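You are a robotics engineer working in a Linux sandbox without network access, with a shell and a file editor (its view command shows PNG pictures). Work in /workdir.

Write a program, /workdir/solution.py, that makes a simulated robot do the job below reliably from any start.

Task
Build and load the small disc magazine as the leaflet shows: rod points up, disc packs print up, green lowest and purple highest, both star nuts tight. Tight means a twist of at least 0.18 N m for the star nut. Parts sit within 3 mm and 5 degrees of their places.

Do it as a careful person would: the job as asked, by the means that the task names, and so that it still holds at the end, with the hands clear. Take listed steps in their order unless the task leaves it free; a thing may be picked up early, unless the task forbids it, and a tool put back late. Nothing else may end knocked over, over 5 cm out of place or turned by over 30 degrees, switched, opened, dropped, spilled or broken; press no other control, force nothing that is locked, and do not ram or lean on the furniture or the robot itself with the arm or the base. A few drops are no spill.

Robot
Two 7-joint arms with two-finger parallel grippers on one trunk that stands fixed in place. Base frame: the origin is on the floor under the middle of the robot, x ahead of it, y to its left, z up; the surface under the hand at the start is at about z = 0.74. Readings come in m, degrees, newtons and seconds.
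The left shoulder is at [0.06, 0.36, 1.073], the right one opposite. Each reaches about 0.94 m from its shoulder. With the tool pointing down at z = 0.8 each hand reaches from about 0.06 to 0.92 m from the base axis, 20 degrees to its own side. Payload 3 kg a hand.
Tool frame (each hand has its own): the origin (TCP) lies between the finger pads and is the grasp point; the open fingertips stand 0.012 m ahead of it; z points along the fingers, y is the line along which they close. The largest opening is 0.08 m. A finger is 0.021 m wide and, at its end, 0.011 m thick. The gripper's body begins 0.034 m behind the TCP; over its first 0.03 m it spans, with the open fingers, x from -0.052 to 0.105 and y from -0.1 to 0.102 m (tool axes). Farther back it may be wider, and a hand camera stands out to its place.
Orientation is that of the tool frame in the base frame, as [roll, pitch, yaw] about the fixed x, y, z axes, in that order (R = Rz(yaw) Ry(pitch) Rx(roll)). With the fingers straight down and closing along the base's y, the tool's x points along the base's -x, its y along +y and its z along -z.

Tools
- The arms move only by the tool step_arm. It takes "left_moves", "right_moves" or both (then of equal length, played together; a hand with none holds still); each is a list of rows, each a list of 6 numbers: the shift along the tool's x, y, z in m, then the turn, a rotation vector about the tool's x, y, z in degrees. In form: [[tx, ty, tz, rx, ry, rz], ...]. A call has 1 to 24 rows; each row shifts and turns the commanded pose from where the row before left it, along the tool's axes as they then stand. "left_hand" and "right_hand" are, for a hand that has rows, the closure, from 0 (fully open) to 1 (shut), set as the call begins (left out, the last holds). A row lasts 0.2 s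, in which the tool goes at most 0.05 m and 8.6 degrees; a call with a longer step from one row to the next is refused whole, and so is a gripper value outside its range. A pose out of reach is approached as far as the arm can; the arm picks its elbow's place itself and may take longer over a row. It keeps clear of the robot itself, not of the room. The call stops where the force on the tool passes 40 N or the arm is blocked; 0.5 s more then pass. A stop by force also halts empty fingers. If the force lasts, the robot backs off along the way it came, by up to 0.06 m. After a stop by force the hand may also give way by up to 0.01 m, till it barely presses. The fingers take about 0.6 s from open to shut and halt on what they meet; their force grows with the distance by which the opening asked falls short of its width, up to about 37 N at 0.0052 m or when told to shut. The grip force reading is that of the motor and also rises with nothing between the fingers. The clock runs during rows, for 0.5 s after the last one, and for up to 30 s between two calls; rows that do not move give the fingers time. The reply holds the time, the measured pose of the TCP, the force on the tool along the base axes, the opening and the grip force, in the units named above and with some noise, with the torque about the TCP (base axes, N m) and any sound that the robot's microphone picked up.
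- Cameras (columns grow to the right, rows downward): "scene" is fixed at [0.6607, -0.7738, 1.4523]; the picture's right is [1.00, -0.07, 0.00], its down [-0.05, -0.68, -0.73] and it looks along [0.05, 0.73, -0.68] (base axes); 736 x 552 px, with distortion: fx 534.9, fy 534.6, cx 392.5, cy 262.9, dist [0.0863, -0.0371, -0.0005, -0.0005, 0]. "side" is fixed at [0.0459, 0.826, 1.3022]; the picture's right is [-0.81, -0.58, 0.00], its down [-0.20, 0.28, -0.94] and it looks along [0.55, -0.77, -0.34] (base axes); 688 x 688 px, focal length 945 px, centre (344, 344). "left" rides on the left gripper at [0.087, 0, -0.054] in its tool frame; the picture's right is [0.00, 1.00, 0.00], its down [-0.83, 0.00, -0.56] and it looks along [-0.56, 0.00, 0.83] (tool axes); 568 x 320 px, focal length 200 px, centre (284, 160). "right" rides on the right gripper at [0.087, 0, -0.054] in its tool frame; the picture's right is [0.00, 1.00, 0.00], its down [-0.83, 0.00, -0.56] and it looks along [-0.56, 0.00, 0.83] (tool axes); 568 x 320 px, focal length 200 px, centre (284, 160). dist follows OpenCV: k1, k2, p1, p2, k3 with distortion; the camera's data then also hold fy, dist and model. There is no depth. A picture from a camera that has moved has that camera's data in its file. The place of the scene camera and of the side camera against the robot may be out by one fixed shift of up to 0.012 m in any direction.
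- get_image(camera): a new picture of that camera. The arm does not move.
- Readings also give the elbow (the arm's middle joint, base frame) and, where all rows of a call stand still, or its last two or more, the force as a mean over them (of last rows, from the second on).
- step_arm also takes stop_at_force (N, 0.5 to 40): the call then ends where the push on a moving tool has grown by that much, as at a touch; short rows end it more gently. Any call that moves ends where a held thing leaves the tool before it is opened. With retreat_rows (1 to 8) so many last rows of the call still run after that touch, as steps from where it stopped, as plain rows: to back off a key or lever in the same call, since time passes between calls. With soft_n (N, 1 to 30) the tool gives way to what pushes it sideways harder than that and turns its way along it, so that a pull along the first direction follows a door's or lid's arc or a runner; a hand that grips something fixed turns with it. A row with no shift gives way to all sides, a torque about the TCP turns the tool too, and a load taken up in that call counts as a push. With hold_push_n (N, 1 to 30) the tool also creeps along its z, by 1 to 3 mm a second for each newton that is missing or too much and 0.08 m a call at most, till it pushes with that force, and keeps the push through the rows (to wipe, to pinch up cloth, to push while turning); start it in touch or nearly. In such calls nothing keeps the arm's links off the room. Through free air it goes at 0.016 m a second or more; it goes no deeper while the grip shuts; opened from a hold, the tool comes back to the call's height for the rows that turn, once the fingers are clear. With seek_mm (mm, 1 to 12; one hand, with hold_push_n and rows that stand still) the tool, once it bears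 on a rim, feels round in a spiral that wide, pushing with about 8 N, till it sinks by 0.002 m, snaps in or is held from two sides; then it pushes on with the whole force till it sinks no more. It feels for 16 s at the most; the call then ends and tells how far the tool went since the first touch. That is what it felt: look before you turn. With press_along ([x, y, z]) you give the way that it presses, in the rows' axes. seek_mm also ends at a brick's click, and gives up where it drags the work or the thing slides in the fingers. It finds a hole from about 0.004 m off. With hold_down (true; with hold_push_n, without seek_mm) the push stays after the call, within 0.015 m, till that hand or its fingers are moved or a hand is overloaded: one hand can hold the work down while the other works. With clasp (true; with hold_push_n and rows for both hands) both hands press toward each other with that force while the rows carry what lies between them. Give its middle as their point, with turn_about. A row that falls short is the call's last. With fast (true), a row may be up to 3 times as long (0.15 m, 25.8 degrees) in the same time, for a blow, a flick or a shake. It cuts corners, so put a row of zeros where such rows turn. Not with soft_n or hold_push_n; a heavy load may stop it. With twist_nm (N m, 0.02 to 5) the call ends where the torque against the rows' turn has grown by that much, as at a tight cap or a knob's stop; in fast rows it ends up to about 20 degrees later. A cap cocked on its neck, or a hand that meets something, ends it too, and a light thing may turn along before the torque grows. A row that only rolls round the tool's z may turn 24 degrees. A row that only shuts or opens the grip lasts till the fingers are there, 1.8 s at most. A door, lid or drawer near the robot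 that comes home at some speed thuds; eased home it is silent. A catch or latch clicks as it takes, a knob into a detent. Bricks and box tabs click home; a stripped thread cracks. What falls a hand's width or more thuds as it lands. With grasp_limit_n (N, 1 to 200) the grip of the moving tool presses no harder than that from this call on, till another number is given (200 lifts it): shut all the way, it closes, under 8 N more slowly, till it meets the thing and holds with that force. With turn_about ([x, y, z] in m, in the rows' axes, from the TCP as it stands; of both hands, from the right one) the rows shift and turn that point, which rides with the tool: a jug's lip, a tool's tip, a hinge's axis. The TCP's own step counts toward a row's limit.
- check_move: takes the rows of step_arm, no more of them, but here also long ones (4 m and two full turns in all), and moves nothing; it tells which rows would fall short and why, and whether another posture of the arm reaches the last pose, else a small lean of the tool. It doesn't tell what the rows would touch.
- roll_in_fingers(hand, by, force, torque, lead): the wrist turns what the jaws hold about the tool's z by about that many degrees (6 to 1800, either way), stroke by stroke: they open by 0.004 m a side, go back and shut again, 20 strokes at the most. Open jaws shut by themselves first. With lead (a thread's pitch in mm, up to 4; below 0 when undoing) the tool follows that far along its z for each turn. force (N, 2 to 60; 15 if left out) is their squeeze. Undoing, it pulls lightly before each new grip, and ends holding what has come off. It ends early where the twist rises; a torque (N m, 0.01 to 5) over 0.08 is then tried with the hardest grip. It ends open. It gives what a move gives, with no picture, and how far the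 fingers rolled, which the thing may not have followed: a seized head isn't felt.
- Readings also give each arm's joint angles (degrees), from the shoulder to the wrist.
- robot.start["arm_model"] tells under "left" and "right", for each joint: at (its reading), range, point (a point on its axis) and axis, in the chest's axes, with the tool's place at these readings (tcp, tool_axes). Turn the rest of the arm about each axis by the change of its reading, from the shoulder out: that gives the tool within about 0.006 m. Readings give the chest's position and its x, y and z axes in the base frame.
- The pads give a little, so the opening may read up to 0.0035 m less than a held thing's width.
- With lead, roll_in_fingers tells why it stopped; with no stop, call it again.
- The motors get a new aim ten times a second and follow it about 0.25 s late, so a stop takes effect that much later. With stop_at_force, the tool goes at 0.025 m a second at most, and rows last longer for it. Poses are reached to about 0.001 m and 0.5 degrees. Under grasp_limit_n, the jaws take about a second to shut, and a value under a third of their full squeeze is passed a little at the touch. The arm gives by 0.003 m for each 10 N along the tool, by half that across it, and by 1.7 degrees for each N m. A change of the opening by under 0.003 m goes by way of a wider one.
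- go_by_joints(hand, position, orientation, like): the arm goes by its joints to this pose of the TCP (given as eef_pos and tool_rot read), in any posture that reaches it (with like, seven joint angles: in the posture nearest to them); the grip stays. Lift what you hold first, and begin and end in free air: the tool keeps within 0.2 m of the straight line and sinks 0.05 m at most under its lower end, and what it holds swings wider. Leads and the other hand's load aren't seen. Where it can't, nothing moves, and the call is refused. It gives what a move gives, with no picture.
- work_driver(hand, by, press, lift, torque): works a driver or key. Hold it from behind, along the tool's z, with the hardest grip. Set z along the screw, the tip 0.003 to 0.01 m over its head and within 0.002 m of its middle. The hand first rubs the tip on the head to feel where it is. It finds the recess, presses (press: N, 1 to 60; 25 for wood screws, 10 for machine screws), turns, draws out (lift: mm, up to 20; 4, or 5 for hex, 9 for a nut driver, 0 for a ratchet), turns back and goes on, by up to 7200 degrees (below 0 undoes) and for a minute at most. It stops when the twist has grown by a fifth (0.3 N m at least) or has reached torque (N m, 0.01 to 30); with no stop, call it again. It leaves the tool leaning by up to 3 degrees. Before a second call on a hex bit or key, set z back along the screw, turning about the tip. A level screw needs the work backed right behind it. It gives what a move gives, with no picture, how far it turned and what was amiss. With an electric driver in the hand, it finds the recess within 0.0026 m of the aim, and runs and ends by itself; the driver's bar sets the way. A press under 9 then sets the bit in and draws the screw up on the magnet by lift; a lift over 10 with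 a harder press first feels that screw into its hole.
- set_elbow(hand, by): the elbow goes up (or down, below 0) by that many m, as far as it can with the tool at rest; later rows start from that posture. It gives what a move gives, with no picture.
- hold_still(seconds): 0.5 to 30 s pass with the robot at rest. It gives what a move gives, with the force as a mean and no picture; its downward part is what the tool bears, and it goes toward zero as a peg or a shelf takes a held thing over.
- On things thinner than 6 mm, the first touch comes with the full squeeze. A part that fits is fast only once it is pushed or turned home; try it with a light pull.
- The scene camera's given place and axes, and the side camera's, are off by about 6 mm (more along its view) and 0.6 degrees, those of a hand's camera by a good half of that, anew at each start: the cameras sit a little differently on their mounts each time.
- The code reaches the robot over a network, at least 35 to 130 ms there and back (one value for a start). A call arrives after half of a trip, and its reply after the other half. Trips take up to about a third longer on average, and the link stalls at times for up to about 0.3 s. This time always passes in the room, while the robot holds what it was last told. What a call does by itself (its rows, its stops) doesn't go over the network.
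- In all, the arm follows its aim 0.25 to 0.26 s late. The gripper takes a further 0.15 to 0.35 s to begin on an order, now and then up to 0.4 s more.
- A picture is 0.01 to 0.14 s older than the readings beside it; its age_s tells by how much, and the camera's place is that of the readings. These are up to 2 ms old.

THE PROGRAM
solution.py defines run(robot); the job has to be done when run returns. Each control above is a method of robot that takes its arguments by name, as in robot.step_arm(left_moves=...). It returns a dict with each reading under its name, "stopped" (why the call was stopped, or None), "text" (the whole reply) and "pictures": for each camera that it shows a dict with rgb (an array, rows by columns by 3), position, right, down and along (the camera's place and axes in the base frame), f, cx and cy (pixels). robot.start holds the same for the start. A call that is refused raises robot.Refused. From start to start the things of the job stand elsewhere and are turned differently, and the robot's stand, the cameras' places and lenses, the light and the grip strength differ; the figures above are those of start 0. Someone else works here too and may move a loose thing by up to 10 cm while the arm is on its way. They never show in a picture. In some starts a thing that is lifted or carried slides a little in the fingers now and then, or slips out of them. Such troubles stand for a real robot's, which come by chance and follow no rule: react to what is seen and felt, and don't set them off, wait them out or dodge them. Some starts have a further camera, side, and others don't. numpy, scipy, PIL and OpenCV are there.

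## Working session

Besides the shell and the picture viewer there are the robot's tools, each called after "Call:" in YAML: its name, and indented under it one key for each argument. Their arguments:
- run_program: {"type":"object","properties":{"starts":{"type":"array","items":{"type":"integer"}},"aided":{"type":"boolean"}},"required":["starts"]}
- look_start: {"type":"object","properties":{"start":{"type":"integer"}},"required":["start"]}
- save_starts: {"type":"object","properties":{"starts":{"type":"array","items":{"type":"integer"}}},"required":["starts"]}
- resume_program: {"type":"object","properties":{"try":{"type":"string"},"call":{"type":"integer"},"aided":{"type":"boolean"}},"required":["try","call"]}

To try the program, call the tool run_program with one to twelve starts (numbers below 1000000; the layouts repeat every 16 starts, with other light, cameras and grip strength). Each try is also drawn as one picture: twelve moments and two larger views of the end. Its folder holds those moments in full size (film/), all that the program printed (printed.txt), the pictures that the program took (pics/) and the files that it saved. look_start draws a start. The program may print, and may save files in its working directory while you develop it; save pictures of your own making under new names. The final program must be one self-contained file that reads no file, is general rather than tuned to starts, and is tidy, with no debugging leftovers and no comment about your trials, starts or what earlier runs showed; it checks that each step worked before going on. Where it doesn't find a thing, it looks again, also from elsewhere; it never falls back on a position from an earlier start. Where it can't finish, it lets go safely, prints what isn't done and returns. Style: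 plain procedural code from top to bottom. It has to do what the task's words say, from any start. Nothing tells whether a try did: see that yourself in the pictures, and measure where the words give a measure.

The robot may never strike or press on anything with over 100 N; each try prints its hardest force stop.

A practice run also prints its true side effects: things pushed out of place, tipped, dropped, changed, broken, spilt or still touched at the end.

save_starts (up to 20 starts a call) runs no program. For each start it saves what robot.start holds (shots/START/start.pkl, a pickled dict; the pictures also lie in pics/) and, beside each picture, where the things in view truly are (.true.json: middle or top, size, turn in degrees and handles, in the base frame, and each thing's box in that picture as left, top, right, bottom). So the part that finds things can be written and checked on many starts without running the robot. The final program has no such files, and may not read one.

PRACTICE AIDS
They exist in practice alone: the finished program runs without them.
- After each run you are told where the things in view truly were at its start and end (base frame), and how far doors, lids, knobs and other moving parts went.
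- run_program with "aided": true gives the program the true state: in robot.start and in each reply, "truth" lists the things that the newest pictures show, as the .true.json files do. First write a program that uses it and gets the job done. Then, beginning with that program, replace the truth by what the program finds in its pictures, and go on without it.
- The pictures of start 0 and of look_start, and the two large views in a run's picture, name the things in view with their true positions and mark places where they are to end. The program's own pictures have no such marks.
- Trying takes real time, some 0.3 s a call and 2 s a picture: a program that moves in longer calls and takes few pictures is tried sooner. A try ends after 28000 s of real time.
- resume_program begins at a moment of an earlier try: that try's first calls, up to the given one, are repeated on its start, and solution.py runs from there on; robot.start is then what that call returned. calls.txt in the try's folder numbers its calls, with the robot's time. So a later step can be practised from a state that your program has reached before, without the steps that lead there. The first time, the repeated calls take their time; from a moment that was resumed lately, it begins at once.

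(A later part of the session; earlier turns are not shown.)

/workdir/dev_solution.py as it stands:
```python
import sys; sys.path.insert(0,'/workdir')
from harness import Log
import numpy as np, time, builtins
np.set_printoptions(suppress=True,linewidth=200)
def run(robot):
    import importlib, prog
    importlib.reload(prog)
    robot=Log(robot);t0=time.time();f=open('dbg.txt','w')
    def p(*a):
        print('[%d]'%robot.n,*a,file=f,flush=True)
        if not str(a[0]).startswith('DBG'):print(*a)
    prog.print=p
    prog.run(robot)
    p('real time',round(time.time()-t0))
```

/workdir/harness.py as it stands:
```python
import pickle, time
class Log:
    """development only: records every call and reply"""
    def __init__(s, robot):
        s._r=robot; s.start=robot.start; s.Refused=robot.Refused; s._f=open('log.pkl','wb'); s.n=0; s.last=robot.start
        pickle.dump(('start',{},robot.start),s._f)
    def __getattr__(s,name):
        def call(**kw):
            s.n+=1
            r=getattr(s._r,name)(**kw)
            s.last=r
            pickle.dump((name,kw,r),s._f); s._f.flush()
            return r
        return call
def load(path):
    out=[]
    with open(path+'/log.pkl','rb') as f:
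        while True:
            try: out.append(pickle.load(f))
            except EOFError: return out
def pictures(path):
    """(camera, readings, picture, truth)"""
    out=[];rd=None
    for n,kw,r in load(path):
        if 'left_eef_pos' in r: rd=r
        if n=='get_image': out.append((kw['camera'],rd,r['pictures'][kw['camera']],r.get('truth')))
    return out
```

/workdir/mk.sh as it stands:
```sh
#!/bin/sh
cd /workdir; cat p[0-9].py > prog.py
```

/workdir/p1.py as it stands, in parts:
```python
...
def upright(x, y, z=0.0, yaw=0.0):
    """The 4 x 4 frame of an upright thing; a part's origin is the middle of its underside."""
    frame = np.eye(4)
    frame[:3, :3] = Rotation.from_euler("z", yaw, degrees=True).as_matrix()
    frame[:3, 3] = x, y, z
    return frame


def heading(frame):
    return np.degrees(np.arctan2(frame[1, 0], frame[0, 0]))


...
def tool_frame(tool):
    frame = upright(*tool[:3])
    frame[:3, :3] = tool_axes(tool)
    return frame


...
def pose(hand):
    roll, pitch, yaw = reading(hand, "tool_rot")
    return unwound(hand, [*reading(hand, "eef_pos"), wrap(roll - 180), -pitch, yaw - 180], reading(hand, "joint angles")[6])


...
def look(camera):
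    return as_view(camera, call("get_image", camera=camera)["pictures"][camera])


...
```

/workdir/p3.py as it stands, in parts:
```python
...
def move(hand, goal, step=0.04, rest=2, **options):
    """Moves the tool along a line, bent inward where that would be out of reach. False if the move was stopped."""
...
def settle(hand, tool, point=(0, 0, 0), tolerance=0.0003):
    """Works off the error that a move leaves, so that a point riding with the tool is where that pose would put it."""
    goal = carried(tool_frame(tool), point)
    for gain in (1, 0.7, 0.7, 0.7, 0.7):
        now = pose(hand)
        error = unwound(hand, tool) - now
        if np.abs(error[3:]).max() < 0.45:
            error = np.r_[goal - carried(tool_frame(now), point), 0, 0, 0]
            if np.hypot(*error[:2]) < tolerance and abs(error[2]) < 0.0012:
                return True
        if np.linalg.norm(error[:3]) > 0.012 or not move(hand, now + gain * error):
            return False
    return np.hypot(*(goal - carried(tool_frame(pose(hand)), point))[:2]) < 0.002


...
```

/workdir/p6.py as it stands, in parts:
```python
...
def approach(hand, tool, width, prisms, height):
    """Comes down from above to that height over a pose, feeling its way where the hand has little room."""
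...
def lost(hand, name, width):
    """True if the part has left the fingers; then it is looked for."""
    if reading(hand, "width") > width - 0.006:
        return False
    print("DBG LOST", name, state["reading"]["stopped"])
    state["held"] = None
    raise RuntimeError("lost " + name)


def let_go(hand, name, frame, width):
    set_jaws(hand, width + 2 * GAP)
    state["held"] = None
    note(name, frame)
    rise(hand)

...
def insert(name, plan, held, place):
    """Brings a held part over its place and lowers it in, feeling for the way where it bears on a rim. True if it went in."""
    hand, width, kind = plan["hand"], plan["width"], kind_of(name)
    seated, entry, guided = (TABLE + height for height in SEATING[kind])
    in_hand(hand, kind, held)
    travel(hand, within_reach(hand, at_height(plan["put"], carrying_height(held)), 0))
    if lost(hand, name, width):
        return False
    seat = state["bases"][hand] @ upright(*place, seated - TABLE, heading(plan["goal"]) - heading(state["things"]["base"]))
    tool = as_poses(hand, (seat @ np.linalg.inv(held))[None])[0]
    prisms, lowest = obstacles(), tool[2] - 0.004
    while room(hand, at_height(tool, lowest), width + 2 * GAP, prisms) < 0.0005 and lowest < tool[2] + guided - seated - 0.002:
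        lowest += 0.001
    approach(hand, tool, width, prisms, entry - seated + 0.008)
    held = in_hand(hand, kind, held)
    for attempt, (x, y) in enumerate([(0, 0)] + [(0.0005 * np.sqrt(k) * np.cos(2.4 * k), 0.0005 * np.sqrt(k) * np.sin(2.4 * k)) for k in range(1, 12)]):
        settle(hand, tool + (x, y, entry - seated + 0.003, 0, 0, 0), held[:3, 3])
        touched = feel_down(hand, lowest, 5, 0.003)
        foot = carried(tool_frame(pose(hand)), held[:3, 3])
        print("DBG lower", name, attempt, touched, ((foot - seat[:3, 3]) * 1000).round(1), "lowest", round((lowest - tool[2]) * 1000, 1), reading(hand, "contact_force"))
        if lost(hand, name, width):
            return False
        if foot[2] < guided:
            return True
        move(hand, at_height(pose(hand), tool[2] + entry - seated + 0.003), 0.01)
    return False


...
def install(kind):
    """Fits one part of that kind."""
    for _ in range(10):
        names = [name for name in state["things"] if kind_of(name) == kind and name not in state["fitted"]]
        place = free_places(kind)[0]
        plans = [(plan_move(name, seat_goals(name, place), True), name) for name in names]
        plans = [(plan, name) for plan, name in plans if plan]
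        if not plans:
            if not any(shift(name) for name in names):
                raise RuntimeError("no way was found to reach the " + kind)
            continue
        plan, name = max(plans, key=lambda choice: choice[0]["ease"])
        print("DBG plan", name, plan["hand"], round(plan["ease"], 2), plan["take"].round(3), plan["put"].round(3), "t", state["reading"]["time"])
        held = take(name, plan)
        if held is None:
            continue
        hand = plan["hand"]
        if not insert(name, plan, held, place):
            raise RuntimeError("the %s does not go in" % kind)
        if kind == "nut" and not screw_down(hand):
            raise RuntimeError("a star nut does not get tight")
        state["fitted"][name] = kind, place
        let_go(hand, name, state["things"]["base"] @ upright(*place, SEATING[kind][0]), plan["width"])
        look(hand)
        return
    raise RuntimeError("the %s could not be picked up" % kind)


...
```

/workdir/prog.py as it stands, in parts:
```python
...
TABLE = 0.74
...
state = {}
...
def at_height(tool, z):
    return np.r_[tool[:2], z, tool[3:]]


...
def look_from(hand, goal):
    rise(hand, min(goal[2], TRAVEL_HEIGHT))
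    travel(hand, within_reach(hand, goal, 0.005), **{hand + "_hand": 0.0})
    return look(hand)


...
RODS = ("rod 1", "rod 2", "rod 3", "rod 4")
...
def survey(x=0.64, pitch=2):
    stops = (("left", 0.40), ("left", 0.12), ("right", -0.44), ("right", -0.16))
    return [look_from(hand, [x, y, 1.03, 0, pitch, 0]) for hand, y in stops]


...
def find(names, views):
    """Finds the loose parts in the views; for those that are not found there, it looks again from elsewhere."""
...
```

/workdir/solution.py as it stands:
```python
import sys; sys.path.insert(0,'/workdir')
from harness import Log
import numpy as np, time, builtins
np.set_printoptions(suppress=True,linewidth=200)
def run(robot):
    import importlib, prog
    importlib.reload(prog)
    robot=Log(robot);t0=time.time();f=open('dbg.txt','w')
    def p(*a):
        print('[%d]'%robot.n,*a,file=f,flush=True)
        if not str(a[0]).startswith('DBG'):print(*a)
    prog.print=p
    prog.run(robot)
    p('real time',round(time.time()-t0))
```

```bash
cd /workdir && cat > showlog.py <<'E'
import sys, numpy as np
from harness import load
np.set_printoptions(suppress=True,linewidth=220,precision=4)
L=load(sys.argv[1]); a,b=int(sys.argv[2]),int(sys.argv[3])
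for i,(n,kw,r) in enumerate(L):
    if a<=i<=b:
        h='left' if 'left_moves' in kw or kw.get('hand')=='left' or kw.get('camera')=='left' else 'right'
        k={x:(len(y) if x.endswith('moves') else y) for x,y in kw.items()}
        if h+'_eef_pos' in r:
            print(i,n,k,'t',r['time'],r[h+'_eef_pos'],r[h+'_tool_rot'],'F',r[h+'_contact_force'],'T',r[h+'_torque'],'w',r[h+'_width'],r['stopped'])
        else: print(i,n,k)
E
python showlog.py runs/015_start3 44 70; ls runs/015_start3 runs/015_start3/pics runs/015_start3/film
```

```text
44 get_image {'camera': 'left'}
45 step_arm {'left_moves': 7, 'stop_at_force': 5} t 93.0 [0.6663, 0.2037, 0.7938] [179.9, -0.3, 120.0] F [-0.3, 0.6, 0.4] T [0.02, 0.01, -0.01] w 0.0156 None
46 step_arm {'left_moves': 3} t 94.2 [0.6648, 0.2018, 0.7897] [179.9, -0.3, 120.0] F [0.9, -0.5, -0.7] T [0.0, -0.01, 0.0] w 0.0156 None
47 step_arm {'left_moves': 3} t 95.3 [0.6648, 0.2018, 0.7897] [179.9, -0.3, 120.0] F [0.3, -0.3, -0.3] T [0.03, 0.0, 0.03] w 0.0156 None
48 step_arm {'left_moves': 3} t 96.5 [0.6656, 0.2015, 0.7898] [179.9, -0.3, 120.0] F [0.0, -1.2, -1.1] T [-0.01, 0.02, 0.0] w 0.0156 None
49 step_arm {'left_moves': 1, 'left_hand': 1.0} t 97.7 [0.6657, 0.2014, 0.7908] [179.9, -0.3, 120.0] F [-0.7, 1.0, 0.4] T [0.03, 0.0, -0.02] w 0.0066 None
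50 step_arm {'left_moves': 3} t 98.9 [0.6657, 0.2014, 0.8102] [179.9, -0.3, 120.0] F [-0.3, 1.2, 0.1] T [0.0, -0.01, -0.02] w 0.0066 None
51 step_arm {'left_moves': 6} t 100.7 [0.6664, 0.202, 0.9405] [-180.0, -0.4, 120.0] F [0.2, 0.3, -0.6] T [-0.01, 0.0, -0.03] w 0.0066 None
52 get_image {'camera': 'left'}
53 step_arm {'left_moves': 9} t 103.2 [0.7317, -0.031, 0.9402] [179.9, 0.0, 115.1] F [0.7, -0.4, 0.3] T [0.0, -0.01, -0.02] w 0.0066 None
54 step_arm {'left_moves': 21} t 108.1 [0.7272, -0.0303, 0.8451] [179.5, -0.7, -35.2] F [-0.2, -0.6, 0.1] T [-0.01, -0.02, -0.03] w 0.0066 None
55 step_arm {'left_moves': 3} t 109.3 [0.7292, -0.03, 0.8459] [179.5, -0.7, -35.1] F [-0.7, -0.1, 0.4] T [-0.02, 0.0, 0.0] w 0.0066 None
56 step_arm {'left_moves': 5, 'stop_at_force': 4} t 111.0 [0.7303, -0.0288, 0.8311] [179.5, -0.6, -35.2] F [1.2, -0.6, 0.2] T [0.04, 0.03, -0.06] w 0.0066 stopped in row 5 (left hand): the force on the tool changed by as much as was asked; the commanded pose now lies on the row's line, as far along as the tool got
57 get_image {'camera': 'left'}
58 step_arm {'left_moves': 3} t 112.3 [0.7311, -0.0296, 0.8296] [-179.4, -0.4, -35.4] F [3.4, 2.7, 14.8] T [0.68, 0.11, -0.23] w 0.0066 None
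59 step_arm {'left_moves': 3} t 113.5 [0.7312, -0.0294, 0.8292] [-179.3, 0.1, -35.1] F [3.6, 1.2, 23.0] T [1.07, 0.12, -0.19] w 0.0066 None
60 step_arm {'left_moves': 3} t 114.7 [0.7316, -0.0308, 0.8287] [-179.8, 0.1, -35.6] F [6.4, 5.9, 34.9] T [1.51, 0.26, -0.35] w 0.0066 None
61 step_arm {'left_moves': 3} t 115.8 [0.7315, -0.0313, 0.8288] [-179.6, -0.3, -35.8] F [0.6, 0.1, 3.1] T [0.2, -0.01, -0.02] w 0.0066 stopped in row 3 (left hand): the force on the tool passed its limit at 44 N (the readings are from after the stop); the commanded pose is now the measured one
62 step_arm {'left_moves': 9, 'stop_at_force': 5} t 116.8 [0.7323, -0.0314, 0.8284] [-179.8, -0.3, -35.8] F [1.5, -1.3, 0.3] T [0.02, 0.08, -0.09] w 0.0066 stopped in row 2 (left hand): the force on the tool changed by as much as was asked; the commanded pose now lies on the row's line, as far along as the tool got
63 step_arm {'left_moves': 3} t 118.0 [0.7339, -0.0319, 0.828] [179.8, -0.9, -35.8] F [1.2, -2.5, 14.1] T [0.86, 0.03, -0.1] w 0.0066 None
64 step_arm {'left_moves': 3} t 119.6 [0.7316, -0.0291, 0.8289] [-179.5, 0.0, -35.3] F [0.3, -0.1, 1.2] T [0.1, -0.01, -0.02] w 0.0066 stopped in row 3 (left hand): the force on the tool passed its limit at 40 N (the readings are from after the stop); the commanded pose is now the measured one
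65 step_arm {'left_moves': 9, 'stop_at_force': 5} t 120.7 [0.7319, -0.0301, 0.829] [-179.5, 0.0, -35.4] F [-0.3, 1.2, 0.4] T [0.01, 0.01, -0.02] w 0.0066 stopped in row 2 (left hand): the force on the tool changed by as much as was asked; the commanded pose now lies on the row's line, as far along as the tool got
66 step_arm {'left_moves': 3} t 121.9 [0.7326, -0.0309, 0.8288] [-179.5, -0.3, -35.5] F [2.6, 2.5, 4.9] T [-0.06, 0.13, -0.04] w 0.0066 None
67 step_arm {'left_moves': 3} t 123.5 [0.7316, -0.0309, 0.829] [-179.5, -0.1, -35.5] F [1.0, -0.6, 1.3] T [0.07, 0.03, -0.05] w 0.0066 stopped in row 3 (left hand): the force on the tool passed its limit at 40 N (the readings are from after the stop); the commanded pose is now the measured one
68 step_arm {'left_moves': 9, 'stop_at_force': 5} t 124.5 [0.7317, -0.031, 0.8289] [-179.6, -0.1, -35.5] F [0.4, -1.0, 1.0] T [0.09, 0.05, -0.02] w 0.0066 stopped in row 2 (left hand): the force on the tool changed by as much as was asked; the commanded pose now lies on the row's line, as far along as the tool got
69 step_arm {'left_moves': 3} t 125.7 [0.7329, -0.0321, 0.8282] [-179.9, -0.6, -35.6] F [0.9, -1.8, 15.8] T [1.03, 0.03, -0.13] w 0.0066 None
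70 step_arm {'left_moves': 3} t 126.9 [0.733, -0.0321, 0.8281] [179.7, -0.5, -35.4] F [11.4, -22.4, 20.4] T [1.83, 0.35, -0.64] w 0.0066 None
runs/015_start3:
calls.txt
dbg.txt
film
film.png
log.pkl
pics
printed.txt
solution.py

runs/015_start3/film:
00_0s.png
01_14s.png
02_26s.png
03_45s.png
04_57s.png
05_85s.png
06_97s.png
07_109s.png
08_124s.png
09_146s.png
10_164s.png
11_174s.png

runs/015_start3/pics:
000_left.json
000_left.png
000_right.json
000_right.png
000_scene.json
000_scene.png
000_side.json
000_side.png
003_left.json
003_left.png
006_left.json
006_left.png
009_right.json
009_right.png
012_right.json
012_right.png
016_left.json
016_left.png
019_left.json
019_left.png
021_left.json
021_left.png
024_left.json
024_left.png
026_left.json
026_left.png
029_left.json
029_left.png
033_right.json
033_right.png
036_right.json
036_right.png
038_right.json
038_right.png
041_right.json
041_right.png
046_right.json
046_right.png
048_right.json
048_right.png
052_left.json
052_left.png
056_left.json
056_left.png
065_left.json
065_left.png
072_left.json
072_left.png
```

```bash
cd /workdir && python - <<'E'
import re
s=open('p6.py').read()
s=s.replace('''    seat = state["bases"][hand] @ upright(*place, seated - TABLE, heading(plan["goal"]) - heading(state["things"]["base"]))
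''','''    turn = heading(tool_frame(plan["put"]) @ held) - heading(state["things"]["base"])
    seat = state["bases"][hand] @ upright(*place, seated - TABLE, 180 * round(turn / 180) if kind == "ring" else turn)
''')
s=s.replace('''    approach(hand, tool, width, prisms, entry - seated + 0.008)
''','''    if not approach(hand, tool, width, prisms, entry - seated + 0.008):
        return False
''')
open('p6.py','w').write(s)
s=open('p3.py').read()
s=s.replace('not move(hand, now + gain * error):','not move(hand, now + gain * error, stop_at_force=8):')
open('p3.py','w').write(s)
E
./mk.sh; cp dev_solution.py solution.py
```

```text
(no output)
```

Call:
run_program:
  starts: [3]
  aided: true

```text
start 3: the program ran to its end; ended at 886 s after 366 calls; force stops 0; side effects: none; picture: runs/016_start3/film.png
truly, at the start (base frame, m): lift cylinder middle [0.666, 0.201, 0.764], turned -70.0 degrees; lift plate middle [0.615, -0.084, 0.747], turned 40.0 degrees; guide rod middle [0.78, 0.278, 0.801], turned -64.0 degrees; guide rod middle [0.8, 0.236, 0.801], turned -64.0 degrees; guide rod middle [0.82, 0.195, 0.801], turned -64.0 degrees; guide rod middle [0.84, 0.153, 0.801], turned -64.0 degrees; fine disc pack middle [0.628, -0.198, 0.747], turned -172.0 degrees; medium disc pack middle [0.735, -0.328, 0.747], turned -122.0 degrees; coarse disc pack middle [0.849, -0.463, 0.747], turned 134.0 degrees; ring plate middle [0.864, -0.126, 0.745], turned -2.0 degrees; star nut middle [0.772, -0.235, 0.749], turned 44.0 degrees; star nut middle [0.59, -0.396, 0.749], turned -123.0 degrees; rod block middle [0.81, 0.215, 0.754], turned -64.0 degrees
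truly, at the end (base frame, m): lift cylinder middle [0.73, -0.03, 0.772], turned -75.0 degrees; lift plate middle [0.73, -0.03, 0.792], turned 45.0 degrees; guide rod middle [0.748, -0.056, 0.801], turned -175.0 degrees; guide rod middle [0.748, -0.005, 0.801], turned -85.0 degrees; guide rod middle [0.712, -0.005, 0.801], turned -136.0 degrees; guide rod middle [0.712, -0.056, 0.801], turned -65.0 degrees; fine disc pack middle [0.73, -0.029, 0.806], turned -157.0 degrees; medium disc pack middle [0.731, -0.031, 0.821], turned -92.0 degrees; coarse disc pack middle [0.73, -0.031, 0.836], turned -166.0 degrees; ring plate middle [0.73, -0.03, 0.85], turned 90.0 degrees; star nut middle [0.73, -0.082, 0.864], turned 33.0 degrees; star nut middle [0.73, 0.022, 0.864], turned -109.0 degrees
The magazine is built and loaded.
real time 921
```

```bash
cd /workdir && cat runs/016_start3/dbg.txt | cut -c1-330
```

```text
[23] DBG base left [ 0.7293 -0.0302  0.74  ] -0.01 [0.78, 0.82, 0.84, 0.78, 0.87, 0.87, 0.92, 0.87] [-0.4  3.9  3.1 -5.8  3.2  1.1 -4.2]
[38] DBG base right [ 0.7302 -0.0305  0.74  ] -0.06 [0.78, 0.87, 0.88, 0.74, 0.85, 0.87, 0.91, 0.85] [-0.2 -3.  -0.9  2.5 -1.   1.3 -0.8]
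[38] DBG plan cylinder left 2.51 [  0.666   0.201   0.79    0.     -0.    -60.   ] [  0.73   -0.031   0.802   0.     -0.    -65.059] t 66.7
[41] DBG measure cylinder [-0.2  0.2] 0.99
[44] DBG measure cylinder [-0.4  0.3] 0.92
[52] DBG grip cylinder 0.0064 [-0.4  0.  50.2] [-0.0007  0.     -0.0005 -0.1     0.     -0.3   ]
[55] DBG in hand cylinder [-3.7 -0.   5.3] [0.  0.9 0. ] 0.67 0.54
[62] DBG in hand cylinder [ 3.7 -0.  -5.8] [ 0.  -5.3 -0. ] 0.58 0.43
[65] DBG lower cylinder 0 False [0.1 0.6 2.1] lowest 4.0 [-0.2, -0.3, -0.6]
[69] DBG plan plate right 2.62 [ 0.615 -0.084  0.757  0.    -0.    60.   ] [ 0.73  -0.031  0.805 -0.    -0.    64.941] t 126.8
[72] DBG measure plate [0.3 0.2] 1.0
[75] DBG measure plate [-0.2 -0.8] 0.83
[78] DBG grip plate 0.049 [ 0.3  0.  17.6] [ 0.0002  0.0001  0.0006  0.1    -0.2    -0.1   ]
[81] DBG in hand plate [0.7 0.  0.9] [-0.   1.1  0. ] 0.56 0.26
[88] DBG in hand plate [ 0.9  0.  -0.5] [ 0.  -0.4  0. ] 0.7 0.72
[94] DBG lower plate 0 False [0.1 0.2 0.2] lowest -2.0 [-2.9, 0.4, 3.3]
[98] DBG plan rod 3 left 3.24 [  0.799   0.236   0.838   0.     -0.    -54.486] [  0.748  -0.005   0.843   0.     -0.    -75.059] t 170.2
[101] DBG measure block [0. 0.] 0.97
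[104] DBG measure block [0.2 0. ] 0.97
[111] DBG grip rod 3 0.0092 [-0.3  0.  89.6] [-0.     -0.0002 -0.0003 -0.3     0.3    -0.0484]
[114] DBG in hand rod [ 0.6 -0.   3.7] [ 0.  22.4  0. ] 0.43 0.2
[117] DBG in hand rod [1.6 0.  2.2] [ 0.  18.8 -0. ] 0.45 0.22
[119] DBG lower rod 3 0 True [0.1 0.3 0.3] lowest -4.0 [3.8, -0.8, -3.7]
[123] DBG plan rod 4 left 2.81 [  0.779   0.278   0.84    0.     10.    -49.352] [   0.748   -0.056    0.845    0.      10.    -160.059] t 205.5
[125] DBG measure block [-0.1  0. ] 0.97
[128] DBG measure block [ 0.  -0.2] 1.0
[134] DBG grip rod 4 0.009 [-15.9   0.   90.5] [ 0.0001  0.0002  0.0003  0.1    -0.1     0.2121]
[137] DBG in hand rod [5.  0.  5.5] [-0.  11.2  0. ] 0.77 0.74
[140] DBG in hand rod [3.1 0.  3.3] [-0.   7.9  0. ] 0.62 0.49
[144] DBG lower rod 4 0 False [ 0.4  0.2 -0.2] lowest -4.0 [-0.4, -0.5, 3.7]
[148] DBG plan rod 2 left 3.23 [  0.819   0.194   0.838   0.     -0.    -59.312] [   0.712   -0.005    0.843    0.      -0.    -130.059] t 239.2
[150] DBG measure block [-0.2  0.3] 0.98
[153] DBG measure block [ 0.1 -0.2] 0.95
[161] DBG grip rod 2 0.0089 [ 0.4  0.  90.4] [ 0.0003 -0.0001  0.0005  0.2    -0.1     0.1142]
[164] DBG in hand rod [ 2.5  0.  -1.8] [0. 5. 0.] 0.77 0.7
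[167] DBG in hand rod [-2.4  0.  -3.7] [-0.   1.4 -0. ] 0.76 0.57
[173] DBG lower rod 2 0 True [ 0.4  0.5 -0.2] lowest -4.0 [0.6, -0.9, -0.3]
[177] DBG plan rod 1 left 3.0 [  0.839   0.153   0.84    0.    -10.    -49.314] [  0.712  -0.056   0.845   0.    -10.    -50.059] t 277.1
[179] DBG measure block [-0.   0.4] 0.96
[182] DBG measure block [-0.1 -0.1] 0.96
[189] DBG grip rod 1 0.0092 [16.2  0.  90.6] [-0.0004  0.      0.0004  0.     -0.3    -0.0875]
[192] DBG in hand rod [-3.5 -0.  16.2] [-0.  -3.4  0. ] 0.8 0.76
[195] DBG in hand rod [-6.7  0.  21.7] [ 0.  -5.3  0. ] 0.54 0.43
[201] DBG lower rod 1 0 True [ 0.3 -0.1 -0.2] lowest -4.0 [0.6, 0.2, -0.3]
[205] DBG plan green right 2.42 [ 0.628 -0.198  0.758  0.    -0.    60.   ] [ 0.73  -0.031  0.822 -0.    -0.    74.941] t 313.0
[208] DBG measure green [-0.   0.1] 1.0
[211] DBG measure green [-0.  -0.3] 1.0
[215] DBG grip green 0.0478 [ 0.3  0.  18.2] [-0.0003  0.0004  0.0002 -0.1    -0.1     0.    ]
[218] DBG in hand green [-4.   0.   2.7] [ 0.  -3.9 -0. ] 0.68 0.59
[221] DBG in hand green [ 0.4  0.  -0. ] [ 0.  -0.2 -0. ] 1.0 1.0
[227] DBG lower green 0 False [-0.7  1.2  3.9] lowest 4.0 [-0.5, -0.9, -0.4]
[231] DBG plan red right 3.25 [ 0.735 -0.328  0.758 -0.    -0.    50.   ] [ 0.73  -0.031  0.834 -0.    -0.    79.941] t 354.0
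[233] DBG measure red [-0.1  0.1] 0.98
[236] DBG measure red [-0.3 -0.5] 1.0
[241] DBG grip red 0.0481 [ 0.   0.  18.9] [-0.0001  0.      0.0008  0.      0.      0.    ]
[244] DBG in hand red [0.5 0.  0. ] [0.  0.4 0. ] 0.91 0.94
[247] DBG in hand red [-0.   0.   0.4] [ 0.  -1.7  0. ] 1.0 0.76
[253] DBG lower red 0 True [ 0.8 -0.6 -0.2] lowest -4.0 [-0.5, -0.3, 0.5]
[257] DBG plan purple right 3.0 [  0.849  -0.464   0.76    0.    -10.     25.   ] [  0.73   -0.031   0.85   -0.    -10.     84.941] t 389.2
[259] DBG measure purple [-0.1  0.2] 1.0
[262] DBG measure purple [-0.3 -0.2] 1.0
[267] DBG grip purple 0.048 [ 3.4  0.  19.4] [ 0.0001 -0.0004  0.0001  0.2    -0.1    -0.3   ]
[270] DBG in hand purple [ 0.2  0.  -0.5] [-0.  -0.7 -0. ] 0.97 0.74
[273] DBG in hand purple [-1.4 -0.   1.2] [ 0.  -2.7 -0. ] 0.79 0.47
[278] DBG lower purple 0 True [ 0.3  0.5 -0.2] lowest -4.0 [-0.5, -0.1, 0.8]
[282] DBG plan ring right 2.54 [  0.864  -0.127   0.758   0.    -25.     -2.265] [  0.73   -0.031   0.863  -0.    -25.     89.941] t 423.8
[284] DBG measure ring [0.3 0.2] 1.0
[287] DBG measure ring [-0.4 -0.1] 1.0
[292] DBG grip ring 0.0576 [ 8.2  0.  16.8] [ 0.0005  0.0003  0.0009  0.2    -0.2     0.16  ]
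[295] DBG in hand ring [ 0.4  0.  -1.2] [ 0.   0.2 -0. ] 0.84 0.42
[298] DBG in hand ring [ 0.9 -0.  -1.2] [0.  0.1 0. ] 0.76 0.53
[304] DBG lower ring 0 True [ 0.2 -0.3  0.5] lowest -4.0 [-1.2, -0.6, 0.3]
[308] DBG plan nut 2 right 3.25 [ 0.772 -0.235  0.76   0.    -0.    55.   ] [ 0.73  -0.083  0.88   0.    -0.    69.941] t 459.6
[310] DBG measure nut 2 [0.  0.3] 1.0
[313] DBG measure nut 2 [-0.1 -0.4] 0.88
[324] DBG grip nut 2 0.0283 [ 0.7  0.  18.7] [ 0.0006  0.0006 -0.0007  0.3     0.3     0.    ]
[327] DBG in hand nut [-3.7  0.   2.2] [-0.  0. -0.] 0.73 0.72
[330] DBG in hand nut [ 6.5  0.  -3.4] [ 0.   2.3 -0. ] 0.78 0.83
[332] DBG lower nut 2 0 True [ 0.1 -0.   6.5] lowest -4.0 [0.4, -0.7, 1.1]
[333] DBG roll ['time: 556.5', 'fingers rolled: 1060.0', 'strokes: 7'] [  0.7302  -0.0823   0.8768   0.7     -0.5    -91.2   ]
[334] DBG roll ['time: 621.3', 'fingers rolled: 900.0', 'strokes: 6'] [  0.7301  -0.0826   0.8746   0.9      0.2    -92.3   ]
[335] DBG roll ['time: 668.0', 'fingers rolled: 209.0', 'strokes: 5', 'stopped: the twist at the wrist rose to the torque asked for'] [  0.7299  -0.0822   0.8732  -0.7      0.1    106.3   ]
[339] DBG plan nut 1 right 3.25 [ 0.59  -0.396  0.76   0.    -0.    40.   ] [ 0.73   0.021  0.88  -0.    -0.    74.941] t 671.3
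[341] DBG measure nut 1 [0.3 0. ] 0.96
[344] DBG measure nut 1 [-0.2 -0.2] 0.81
[349] DBG grip nut 1 0.0279 [-0.3  0.  19.3] [-0.0003 -0.0002 -0.0005 -0.1     0.1     0.    ]
[352] DBG in hand nut [ 5.5  0.  -3.1] [-0.  4. -0.] 0.79 0.6
[355] DBG in hand nut [ 6.5 -0.  -3.3] [-0.   3.2 -0. ] 0.78 0.67
[358] DBG lower nut 1 0 True [-0.1  0.2  6.3] lowest -4.0 [0.0, 0.1, -0.2]
[359] DBG roll ['time: 763.2', 'fingers rolled: 1050.0', 'strokes: 7'] [  0.7299   0.0224   0.8787   0.2      0.4    -76.    ]
[360] DBG roll ['time: 828.2', 'fingers rolled: 900.0', 'strokes: 6'] [  0.73     0.0213   0.8759  -0.3      0.3    -77.3   ]
[361] DBG roll ['time: 879.3', 'fingers rolled: 381.0', 'strokes: 6', 'stopped: the twist at the wrist rose to the torque asked for'] [  0.7302   0.0213   0.8749   0.       0.5    -64.1   ]
[365] The magazine is built and loaded.
[366] real time 921
```

View /workdir/runs/016_start3/film.png

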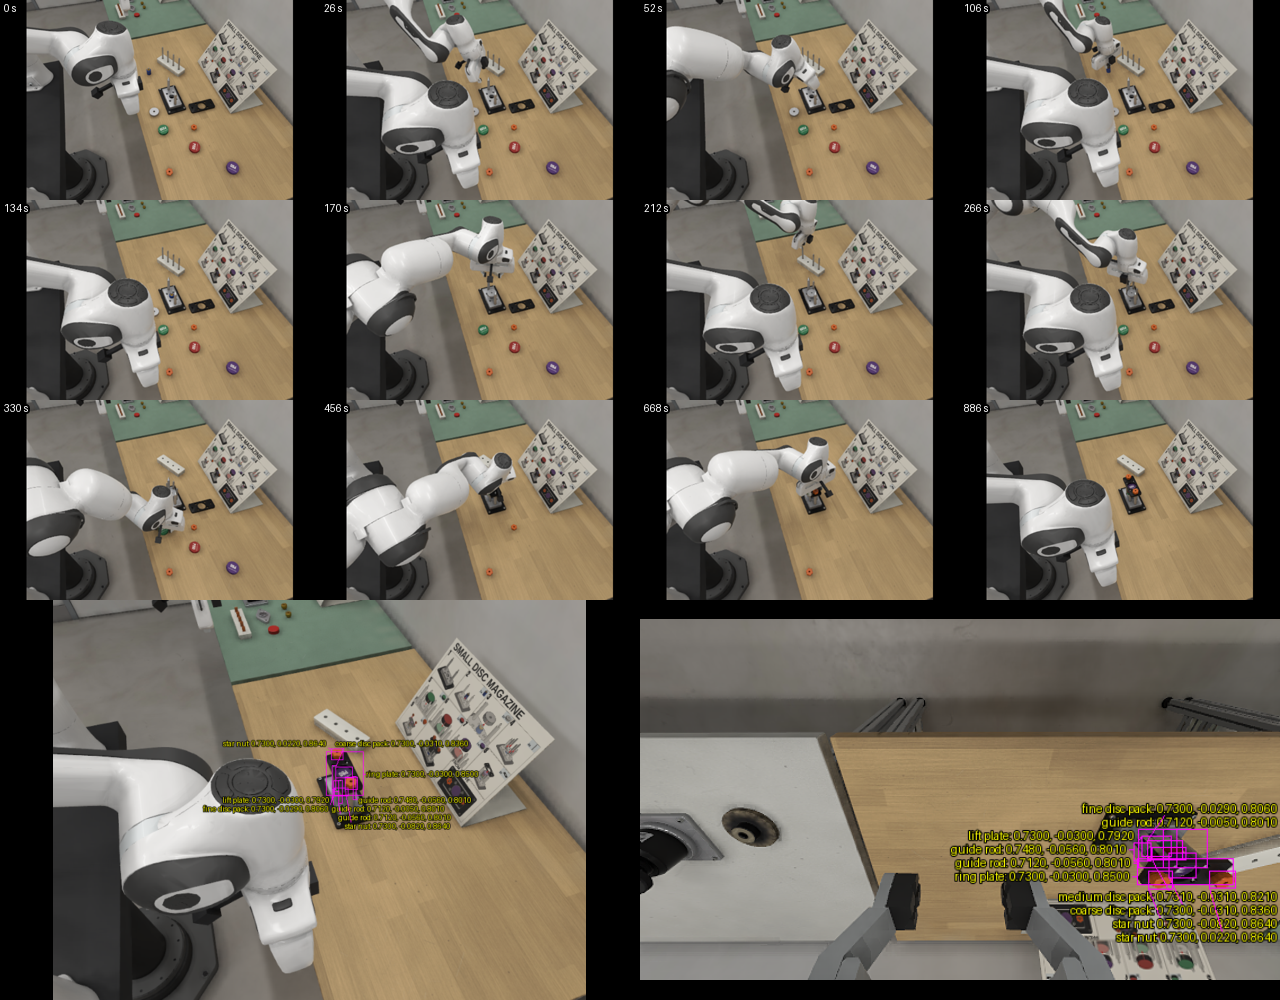

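```bash
cd /workdir && python - <<'E'
s=open('p6.py').read()
s=s.replace('''    state["held"] = None
    raise RuntimeError("lost " + name)
''','''    state["held"] = None
    look("scene")
    view = look_from(hand, at_height(pose(hand), 1.02))
    if name in RODS:
        survey()
        raise RuntimeError("lost " + name)
    find([name], [view])
    return True
''')
s=s.replace('''        if not insert(name, plan, held, place):
            raise''','''        if not insert(name, plan, held, place):
            if state["held"] is None:
                continue
            raise''')
open('p6.py','w').write(s)
E
./mk.sh; cp dev_solution.py solution.py
```

```text
(no output)
```

Call:
run_program:
  starts: [17,21,24,25]
  aided: true

```text
start 17: the program ran to its end; ended at 808 s after 414 calls; force stops 0; side effects: none; picture: runs/017_start17/film.png
truly, at the start (base frame, m): lift cylinder middle [0.836, 0.159, 0.764], turned 126.0 degrees; lift plate middle [0.899, 0.305, 0.747], turned -134.0 degrees; guide rod middle [0.784, 0.485, 0.801], turned -88.0 degrees; guide rod middle [0.786, 0.439, 0.801], turned -88.0 degrees; guide rod middle [0.788, 0.393, 0.801], turned -88.0 degrees; guide rod middle [0.79, 0.347, 0.801], turned -88.0 degrees; fine disc pack middle [0.68, -0.105, 0.747], turned -168.0 degrees; medium disc pack middle [0.615, 0.209, 0.747], turned 50.0 degrees; coarse disc pack middle [0.665, 0.026, 0.747], turned -57.0 degrees; ring plate middle [0.819, -0.057, 0.745], turned 86.0 degrees; star nut middle [0.893, 0.152, 0.749], turned 23.0 degrees; star nut middle [0.661, 0.121, 0.749], turned 128.0 degrees
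truly, at the end (base frame, m): lift cylinder middle [0.73, 0.17, 0.772], turned 49.0 degrees; lift plate middle [0.73, 0.17, 0.792], turned -179.0 degrees; guide rod middle [0.712, 0.144, 0.801], turned -105.0 degrees; guide rod middle [0.748, 0.144, 0.801], turned -141.0 degrees; guide rod middle [0.748, 0.195, 0.801], turned -105.0 degrees; guide rod middle [0.712, 0.195, 0.801], turned -169.0 degrees; fine disc pack middle [0.731, 0.169, 0.806], turned -162.0 degrees; medium disc pack middle [0.729, 0.17, 0.821], turned 25.0 degrees; coarse disc pack middle [0.729, 0.17, 0.836], turned -63.0 degrees; ring plate middle [0.73, 0.171, 0.85], turned 90.0 degrees; star nut middle [0.73, 0.118, 0.864], turned -44.0 degrees; star nut middle [0.73, 0.222, 0.87], turned 91.0 degrees; rod block middle [0.787, 0.416, 0.754], turned -88.0 degrees; worn disc middle [0.72, -0.65, 0.754], turned -50.0 degrees
Not finished: a star nut does not get tight
real time 859

start 21: the program ran to its end; ended at 850 s after 371 calls; force stops 0; side effects: none; picture: runs/017_start21/film.png
truly, at the start (base frame, m): lift cylinder middle [0.569, 0.0, 0.764], turned -112.0 degrees; lift plate middle [0.676, 0.235, 0.747], turned 7.0 degrees; guide rod middle [0.885, 0.367, 0.801], turned -120.0 degrees; guide rod middle [0.862, 0.327, 0.801], turned -120.0 degrees; guide rod middle [0.839, 0.287, 0.801], turned -120.0 degrees; guide rod middle [0.817, 0.247, 0.801], turned -120.0 degrees; fine disc pack middle [0.592, -0.268, 0.747], turned 141.0 degrees; medium disc pack middle [0.562, 0.188, 0.747], turned 134.0 degrees; coarse disc pack middle [0.824, -0.063, 0.747], turned 98.0 degrees; ring plate middle [0.652, -0.032, 0.745], turned 103.0 degrees; star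 nut middle [0.618, 0.112, 0.749], turned -114.0 degrees; star nut middle [0.795, -0.158, 0.749], turned -108.0 degrees
truly, at the end (base frame, m): lift cylinder middle [0.73, 0.07, 0.772], turned -97.0 degrees; lift plate middle [0.73, 0.07, 0.792], turned -3.0 degrees; guide rod middle [0.712, 0.045, 0.801], turned -155.0 degrees; guide rod middle [0.712, 0.096, 0.801], turned 140.0 degrees; guide rod middle [0.748, 0.045, 0.801], turned -160.0 degrees; guide rod middle [0.748, 0.095, 0.801], turned -130.0 degrees; fine disc pack middle [0.73, 0.071, 0.806], turned 160.0 degrees; medium disc pack middle [0.73, 0.07, 0.821], turned 120.0 degrees; coarse disc pack middle [0.73, 0.069, 0.836], turned 133.0 degrees; ring plate middle [0.73, 0.07, 0.85], turned 90.0 degrees; star nut middle [0.73, 0.122, 0.864], turned -177.0 degrees; star nut middle [0.73, 0.018, 0.864], turned -117.0 degrees
The magazine is built and loaded.
real time 922

start 24: the program ran to its end; ended at 535 s after 327 calls; force stops 0; side effects: none; picture: runs/017_start24/film.png
truly, at the start (base frame, m): lift cylinder middle [0.641, 0.148, 0.764], turned -149.0 degrees; lift plate middle [0.594, 0.23, 0.747], turned 129.0 degrees; guide rod middle [0.809, 0.265, 0.801], turned -59.0 degrees; guide rod middle [0.832, 0.225, 0.801], turned -59.0 degrees; guide rod middle [0.856, 0.186, 0.801], turned -59.0 degrees; guide rod middle [0.879, 0.146, 0.801], turned -59.0 degrees; fine disc pack middle [0.655, -0.039, 0.747], turned 138.0 degrees; medium disc pack middle [0.697, -0.311, 0.747], turned -30.0 degrees; coarse disc pack middle [0.887, -0.413, 0.747], turned 2.0 degrees; ring plate middle [0.83, -0.155, 0.745], turned 30.0 degrees; star nut middle [0.685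, -0.136, 0.749], turned 36.0 degrees; star nut middle [0.852, 0.064, 0.749], turned -137.0 degrees
truly, at the end (base frame, m): lift cylinder middle [0.73, -0.03, 0.772], turned -157.0 degrees; lift plate middle [0.731, -0.03, 0.792], turned 124.0 degrees; guide rod middle [0.748, -0.005, 0.801], turned -81.0 degrees; guide rod middle [0.748, -0.056, 0.801], turned -105.0 degrees; guide rod middle [0.712, -0.005, 0.801], turned -180.0 degrees; guide rod middle [0.712, -0.056, 0.801], turned -100.0 degrees; fine disc pack middle [0.731, -0.03, 0.806], turned -152.0 degrees; medium disc pack middle [0.731, -0.03, 0.821], turned 0.0 degrees; coarse disc pack middle [0.731, -0.03, 0.836], turned 87.0 degrees; ring plate middle [0.731, -0.031, 0.85], turned 90.0 degrees; star nut middle [0.73, -0.082, 0.869], turned -44.0 degrees; star nut middle [0.852, 0.064, 0.749], turned -137.0 degrees
Not finished: a star nut does not get tight
real time 568

start 25: the program ran to its end; ended at 736 s after 411 calls; force stops 0; side effects: none; picture: runs/017_start25/film.png
truly, at the start (base frame, m): lift cylinder middle [0.693, 0.234, 0.764], turned 72.0 degrees; lift plate middle [0.594, -0.036, 0.747], turned 134.0 degrees; guide rod middle [0.763, 0.144, 0.801], turned -108.0 degrees; guide rod middle [0.749, 0.1, 0.801], turned -108.0 degrees; guide rod middle [0.735, 0.056, 0.801], turned -108.0 degrees; guide rod middle [0.721, 0.013, 0.801], turned -108.0 degrees; fine disc pack middle [0.675, -0.268, 0.747], turned -133.0 degrees; medium disc pack middle [0.801, -0.396, 0.747], turned -76.0 degrees; coarse disc pack middle [0.74, -0.529, 0.747], turned 22.0 degrees; ring plate middle [0.858, -0.166, 0.745], turned 118.0 degrees; star nut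 middle [0.892, -0.414, 0.749], turned 178.0 degrees; star nut middle [0.589, -0.543, 0.749], turned -34.0 degrees; rod block middle [0.742, 0.078, 0.754], turned -108.0 degrees
truly, at the end (base frame, m): lift cylinder middle [0.73, -0.13, 0.772], turned 27.0 degrees; lift plate middle [0.729, -0.13, 0.792], turned 120.0 degrees; guide rod middle [0.712, -0.156, 0.801], turned -85.0 degrees; guide rod middle [0.712, -0.105, 0.801], turned -95.0 degrees; guide rod middle [0.748, -0.155, 0.801], turned -110.0 degrees; guide rod middle [0.748, -0.105, 0.801], turned -102.0 degrees; fine disc pack middle [0.731, -0.13, 0.806], turned -113.0 degrees; medium disc pack middle [0.73, -0.131, 0.821], turned -37.0 degrees; coarse disc pack middle [0.736, -0.225, 0.754], turned -42.0 degrees; ring plate middle [0.603, 0.138, 0.745], turned 92.0 degrees; star nut middle [0.892, -0.414, 0.749], turned 178.0 degrees; star nut middle [0.589, -0.543, 0.749], turned -34.0 degrees
Not finished: no way was found to reach the purple
real time 816
```

```bash
cd /workdir && for s in 17 24 25; do echo == $s; grep -v -e "in hand" -e "measure" runs/017_start$s/dbg.txt | cut -c1-300 | tail -n 14; done; grep -e LOST -e touched -e shift runs/017_start*/dbg.txt | cut -c1-330;  grep -e "lower .* [1-9] [TF]" runs/017_start*/dbg.txt | grep -v "rod . 0\|nut . 0"
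```

```text
== 17
[378] DBG roll ['time: 626.4', 'fingers rolled: 1070.0', 'strokes: 7'] [   0.7301    0.1176    0.879     0.3      -0.     -235.9   ]
[379] DBG roll ['time: 690.0', 'fingers rolled: 900.0', 'strokes: 6'] [   0.73      0.1177    0.8766    0.2       0.5    -236.4   ]
[380] DBG roll ['time: 725.7', 'fingers rolled: 209.0', 'strokes: 4', 'stopped: the twist at the wrist rose to the torque asked for'] [  0.7306   0.1174   0.8758  -0.1     -0.2    -30.9   ]
[384] DBG plan nut 1 left 2.61 [  0.662   0.122   0.762   0.    -20.     -0.   ] [  0.73    0.222   0.883   0.    -20.    -55.009] t 729.0
[394] DBG grip nut 1 0.0284 [ 8.   0.  20.8] [ 0.0003  0.0002 -0.0002  0.2    -0.2     0.3   ]
[405] DBG lower nut 1 0 True [-0.1 -0.3  6.3] lowest -4.0 [-0.2, -0.4, -0.3]
[406] DBG roll ['time: 790.0', 'fingers rolled: 302.0', 'strokes: 3', 'stopped: the grip shut on nothing'] [   0.7246    0.2323    0.8923  -19.2       6.4    -163.3   ]
[407] DBG roll ['time: 792.1', 'fingers rolled: 0.0', 'strokes: 0', 'stopped: the jaws are shut, and hold nothing'] [   0.7246    0.2323    0.8924  -19.2       6.4    -163.3   ]
[408] DBG roll ['time: 794.1', 'fingers rolled: 0.0', 'strokes: 0', 'stopped: the jaws are shut, and hold nothing'] [   0.7246    0.2323    0.8923  -19.2       6.4    -163.3   ]
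[409] DBG roll ['time: 796.2', 'fingers rolled: 0.0', 'strokes: 0', 'stopped: the jaws are shut, and hold nothing'] [   0.7246    0.2323    0.8923  -19.2       6.4    -163.3   ]
[410] DBG roll ['time: 798.3', 'fingers rolled: 0.0', 'strokes: 0', 'stopped: the jaws are shut, and hold nothing'] [   0.7246    0.2323    0.8923  -19.2       6.4    -163.3   ]
[411] DBG roll ['time: 800.3', 'fingers rolled: 0.0', 'strokes: 0', 'stopped: the jaws are shut, and hold nothing'] [   0.7246    0.2323    0.8923  -19.2       6.4    -163.3   ]
[411] Not finished: a star nut does not get tight
[414] real time 859
== 24
[276] DBG plan ring right 2.89 [  0.832  -0.155   0.756   0.    -10.     29.703] [  0.731  -0.03    0.861   0.    -10.     90.088] t 424.7
[287] DBG grip ring 0.0577 [ 2.9  0.  15.8] [ 0.0004 -0.0001  0.0001  0.5    -0.1    -0.0692]
[295] DBG lower ring 0 True [-0.1 -0.1  0.8] lowest -4.0 [-2.5, -0.1, -0.3]
[299] DBG plan nut 1 right 2.87 [  0.687  -0.136   0.762   0.    -15.     65.   ] [  0.731  -0.082   0.883  -0.    -15.     65.088] t 454.0
[310] DBG grip nut 1 0.0287 [ 5.3  0.  21.2] [-0.0004 -0.0001 -0.     -0.3     0.1     0.2   ]
[318] DBG lower nut 1 0 True [-0.9  0.4  6.5] lowest -4.0 [0.2, 0.2, -0.1]
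[319] DBG roll ['time: 519.9', 'fingers rolled: 481.0', 'strokes: 4', 'stopped: the grip shut on nothing'] [  0.7248  -0.0902   0.8917 -14.5      3.6    -34.3   ]
[320] DBG roll ['time: 522.0', 'fingers rolled: 0.0', 'strokes: 0', 'stopped: the jaws are shut, and hold nothing'] [  0.7248  -0.0901   0.8917 -14.5      3.6    -34.3   ]
[321] DBG roll ['time: 524.0', 'fingers rolled: 0.0', 'strokes: 0', 'stopped: the jaws are shut, and hold nothing'] [  0.7248  -0.0901   0.8917 -14.5      3.6    -34.3   ]
[322] DBG roll ['time: 526.1', 'fingers rolled: 0.0', 'strokes: 0', 'stopped: the jaws are shut, and hold nothing'] [  0.7248  -0.0901   0.8917 -14.5      3.6    -34.3   ]
[323] DBG roll ['time: 528.1', 'fingers rolled: 0.0', 'strokes: 0', 'stopped: the jaws are shut, and hold nothing'] [  0.7248  -0.0901   0.8917 -14.5      3.6    -34.3   ]
[324] DBG roll ['time: 530.2', 'fingers rolled: 0.0', 'strokes: 0', 'stopped: the jaws are shut, and hold nothing'] [  0.7248  -0.0901   0.8917 -14.5      3.6    -34.3   ]
[324] Not finished: a star nut does not get tight
[327] real time 568
== 25
[278] DBG grip red 0.0485 [ 0.2  0.  18.5] [0.0001 0.0001 0.0004 0.1    0.     0.2   ]
[290] DBG lower red 0 True [ 0.5 -0.4  0.1] lowest -4.0 [-0.3, -1.0, 0.1]
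[294] DBG plan purple right 3.25 [ 0.74  -0.53   0.758 -0.    -0.    30.   ] [ 0.73  -0.13   0.848 -0.    -0.    79.996] t 444.9
[303] DBG grip purple 0.0484 [-0.4  0.  18.9] [-0.0003 -0.0002  0.0008  0.2     0.3    -0.1   ]
[310] DBG plan purple right 2.07 [  0.736  -0.226   0.761   0.    -20.     90.   ] [  0.73   -0.13    0.851  -0.    -20.     84.996] t 466.5
[324] DBG plan purple right 2.07 [  0.74   -0.227   0.761   0.    -20.     90.   ] [  0.73   -0.13    0.851  -0.    -20.     84.996] t 489.9
[326] DBG shift purple right 0.86 [  0.737  -0.228   0.76   -0.    -30.     90.   ] [  0.582  -0.11    0.76   -0.    -30.     60.   ]
[340] DBG shift purple right 1.6 [  0.74   -0.233   0.759  -0.    -25.     90.   ] [  0.582  -0.11    0.759  -0.    -25.     60.   ]
[354] DBG shift purple right 1.64 [  0.74   -0.234   0.758  -0.    -15.     90.   ] [  0.582  -0.11    0.758  -0.    -15.     60.   ]
[368] DBG shift purple right 1.6 [  0.74   -0.233   0.759  -0.    -25.     90.   ] [  0.582  -0.11    0.759  -0.    -25.     60.   ]
[382] DBG shift purple right 1.61 [  0.74   -0.233   0.759  -0.    -25.     90.   ] [  0.582  -0.11    0.759  -0.    -25.     60.   ]
[396] DBG shift purple right 1.59 [  0.74   -0.233   0.759  -0.    -25.     90.   ] [  0.582  -0.11    0.759  -0.    -25.     60.   ]
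[410] Not finished: no way was found to reach the purple
[411] real time 816
runs/017_start17/dbg.txt:[36] DBG shift ring right 2.21 [  0.818  -0.057   0.757   0.    -20.     85.628] [  0.78   -0.21    0.757  -0.    -20.     60.   ]
runs/017_start17/dbg.txt:[58] DBG shift nut 2 left 0.92 [  0.887   0.153   0.761   0.    -20.    -10.   ] [  0.57    0.006   0.761  -0.    -20.    -90.   ]
runs/017_start17/dbg.txt:[68] DBG shift nut 2 left 2.64 [  0.876   0.226   0.761   0.    -20.    -35.   ] [  0.57    0.      0.761  -0.    -20.    -90.   ]
runs/017_start17/dbg.txt:[109] DBG shift plate left 2.47 [  0.898   0.305   0.76   -0.    -25.      5.   ] [  0.585  -0.09    0.76   -0.    -25.    -60.   ]
runs/017_start21/dbg.txt:[36] DBG shift ring right 2.75 [  0.657  -0.052   0.756   0.    -10.    103.125] [  0.665  -0.182   0.756  -0.    -10.     60.   ]
runs/017_start25/dbg.txt:[38] DBG shift ring right 0.63 [  0.867  -0.184   0.757   6.     20.    117.733] [ 0.6    0.115  0.757 12.    20.    90.   ]
runs/017_start25/dbg.txt:[56] DBG shift cylinder left 3.25 [  0.692   0.234   0.77    0.     -0.    -55.   ] [  0.57  -0.12   0.77  -0.    -0.   -90.  ]
runs/017_start25/dbg.txt:[307] DBG LOST purple stopped in row 13 (right hand): the held thing left the tool; the commanded pose is now the measured one
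runs/017_start25/dbg.txt:[326] DBG shift purple right 0.86 [  0.737  -0.228   0.76   -0.    -30.     90.   ] [  0.582  -0.11    0.76   -0.    -30.     60.   ]
runs/017_start25/dbg.txt:[340] DBG shift purple right 1.6 [  0.74   -0.233   0.759  -0.    -25.     90.   ] [  0.582  -0.11    0.759  -0.    -25.     60.   ]
runs/017_start25/dbg.txt:[354] DBG shift purple right 1.64 [  0.74   -0.234   0.758  -0.    -15.     90.   ] [  0.582  -0.11    0.758  -0.    -15.     60.   ]
runs/017_start25/dbg.txt:[368] DBG shift purple right 1.6 [  0.74   -0.233   0.759  -0.    -25.     90.   ] [  0.582  -0.11    0.759  -0.    -25.     60.   ]
runs/017_start25/dbg.txt:[382] DBG shift purple right 1.61 [  0.74   -0.233   0.759  -0.    -25.     90.   ] [  0.582  -0.11    0.759  -0.    -25.     60.   ]
runs/017_start25/dbg.txt:[396] DBG shift purple right 1.59 [  0.74   -0.233   0.759  -0.    -25.     90.   ] [  0.582  -0.11    0.759  -0.    -25.     60.   ]
runs/017_start24/dbg.txt:[72] DBG lower cylinder 1 True [-0.2  1.   3.8] lowest 0.0 [-0.3, -0.3, -0.3]
runs/017_start24/dbg.txt:[196] DBG lower rod 1 1 True [ 0.9 -0.2  0.2] lowest -2.0 [-0.4, -0.1, 1.2]
runs/017_start25/dbg.txt:[107] DBG lower cylinder 1 True [0.3 0.2 2.8] lowest 2.0 [-0.5, 0.3, -1.3]
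runs/017_start25/dbg.txt:[183] DBG lower rod 2 1 True [-0.2  0.5 -0. ] lowest -4.0 [-0.3, -0.2, 0.6]
```

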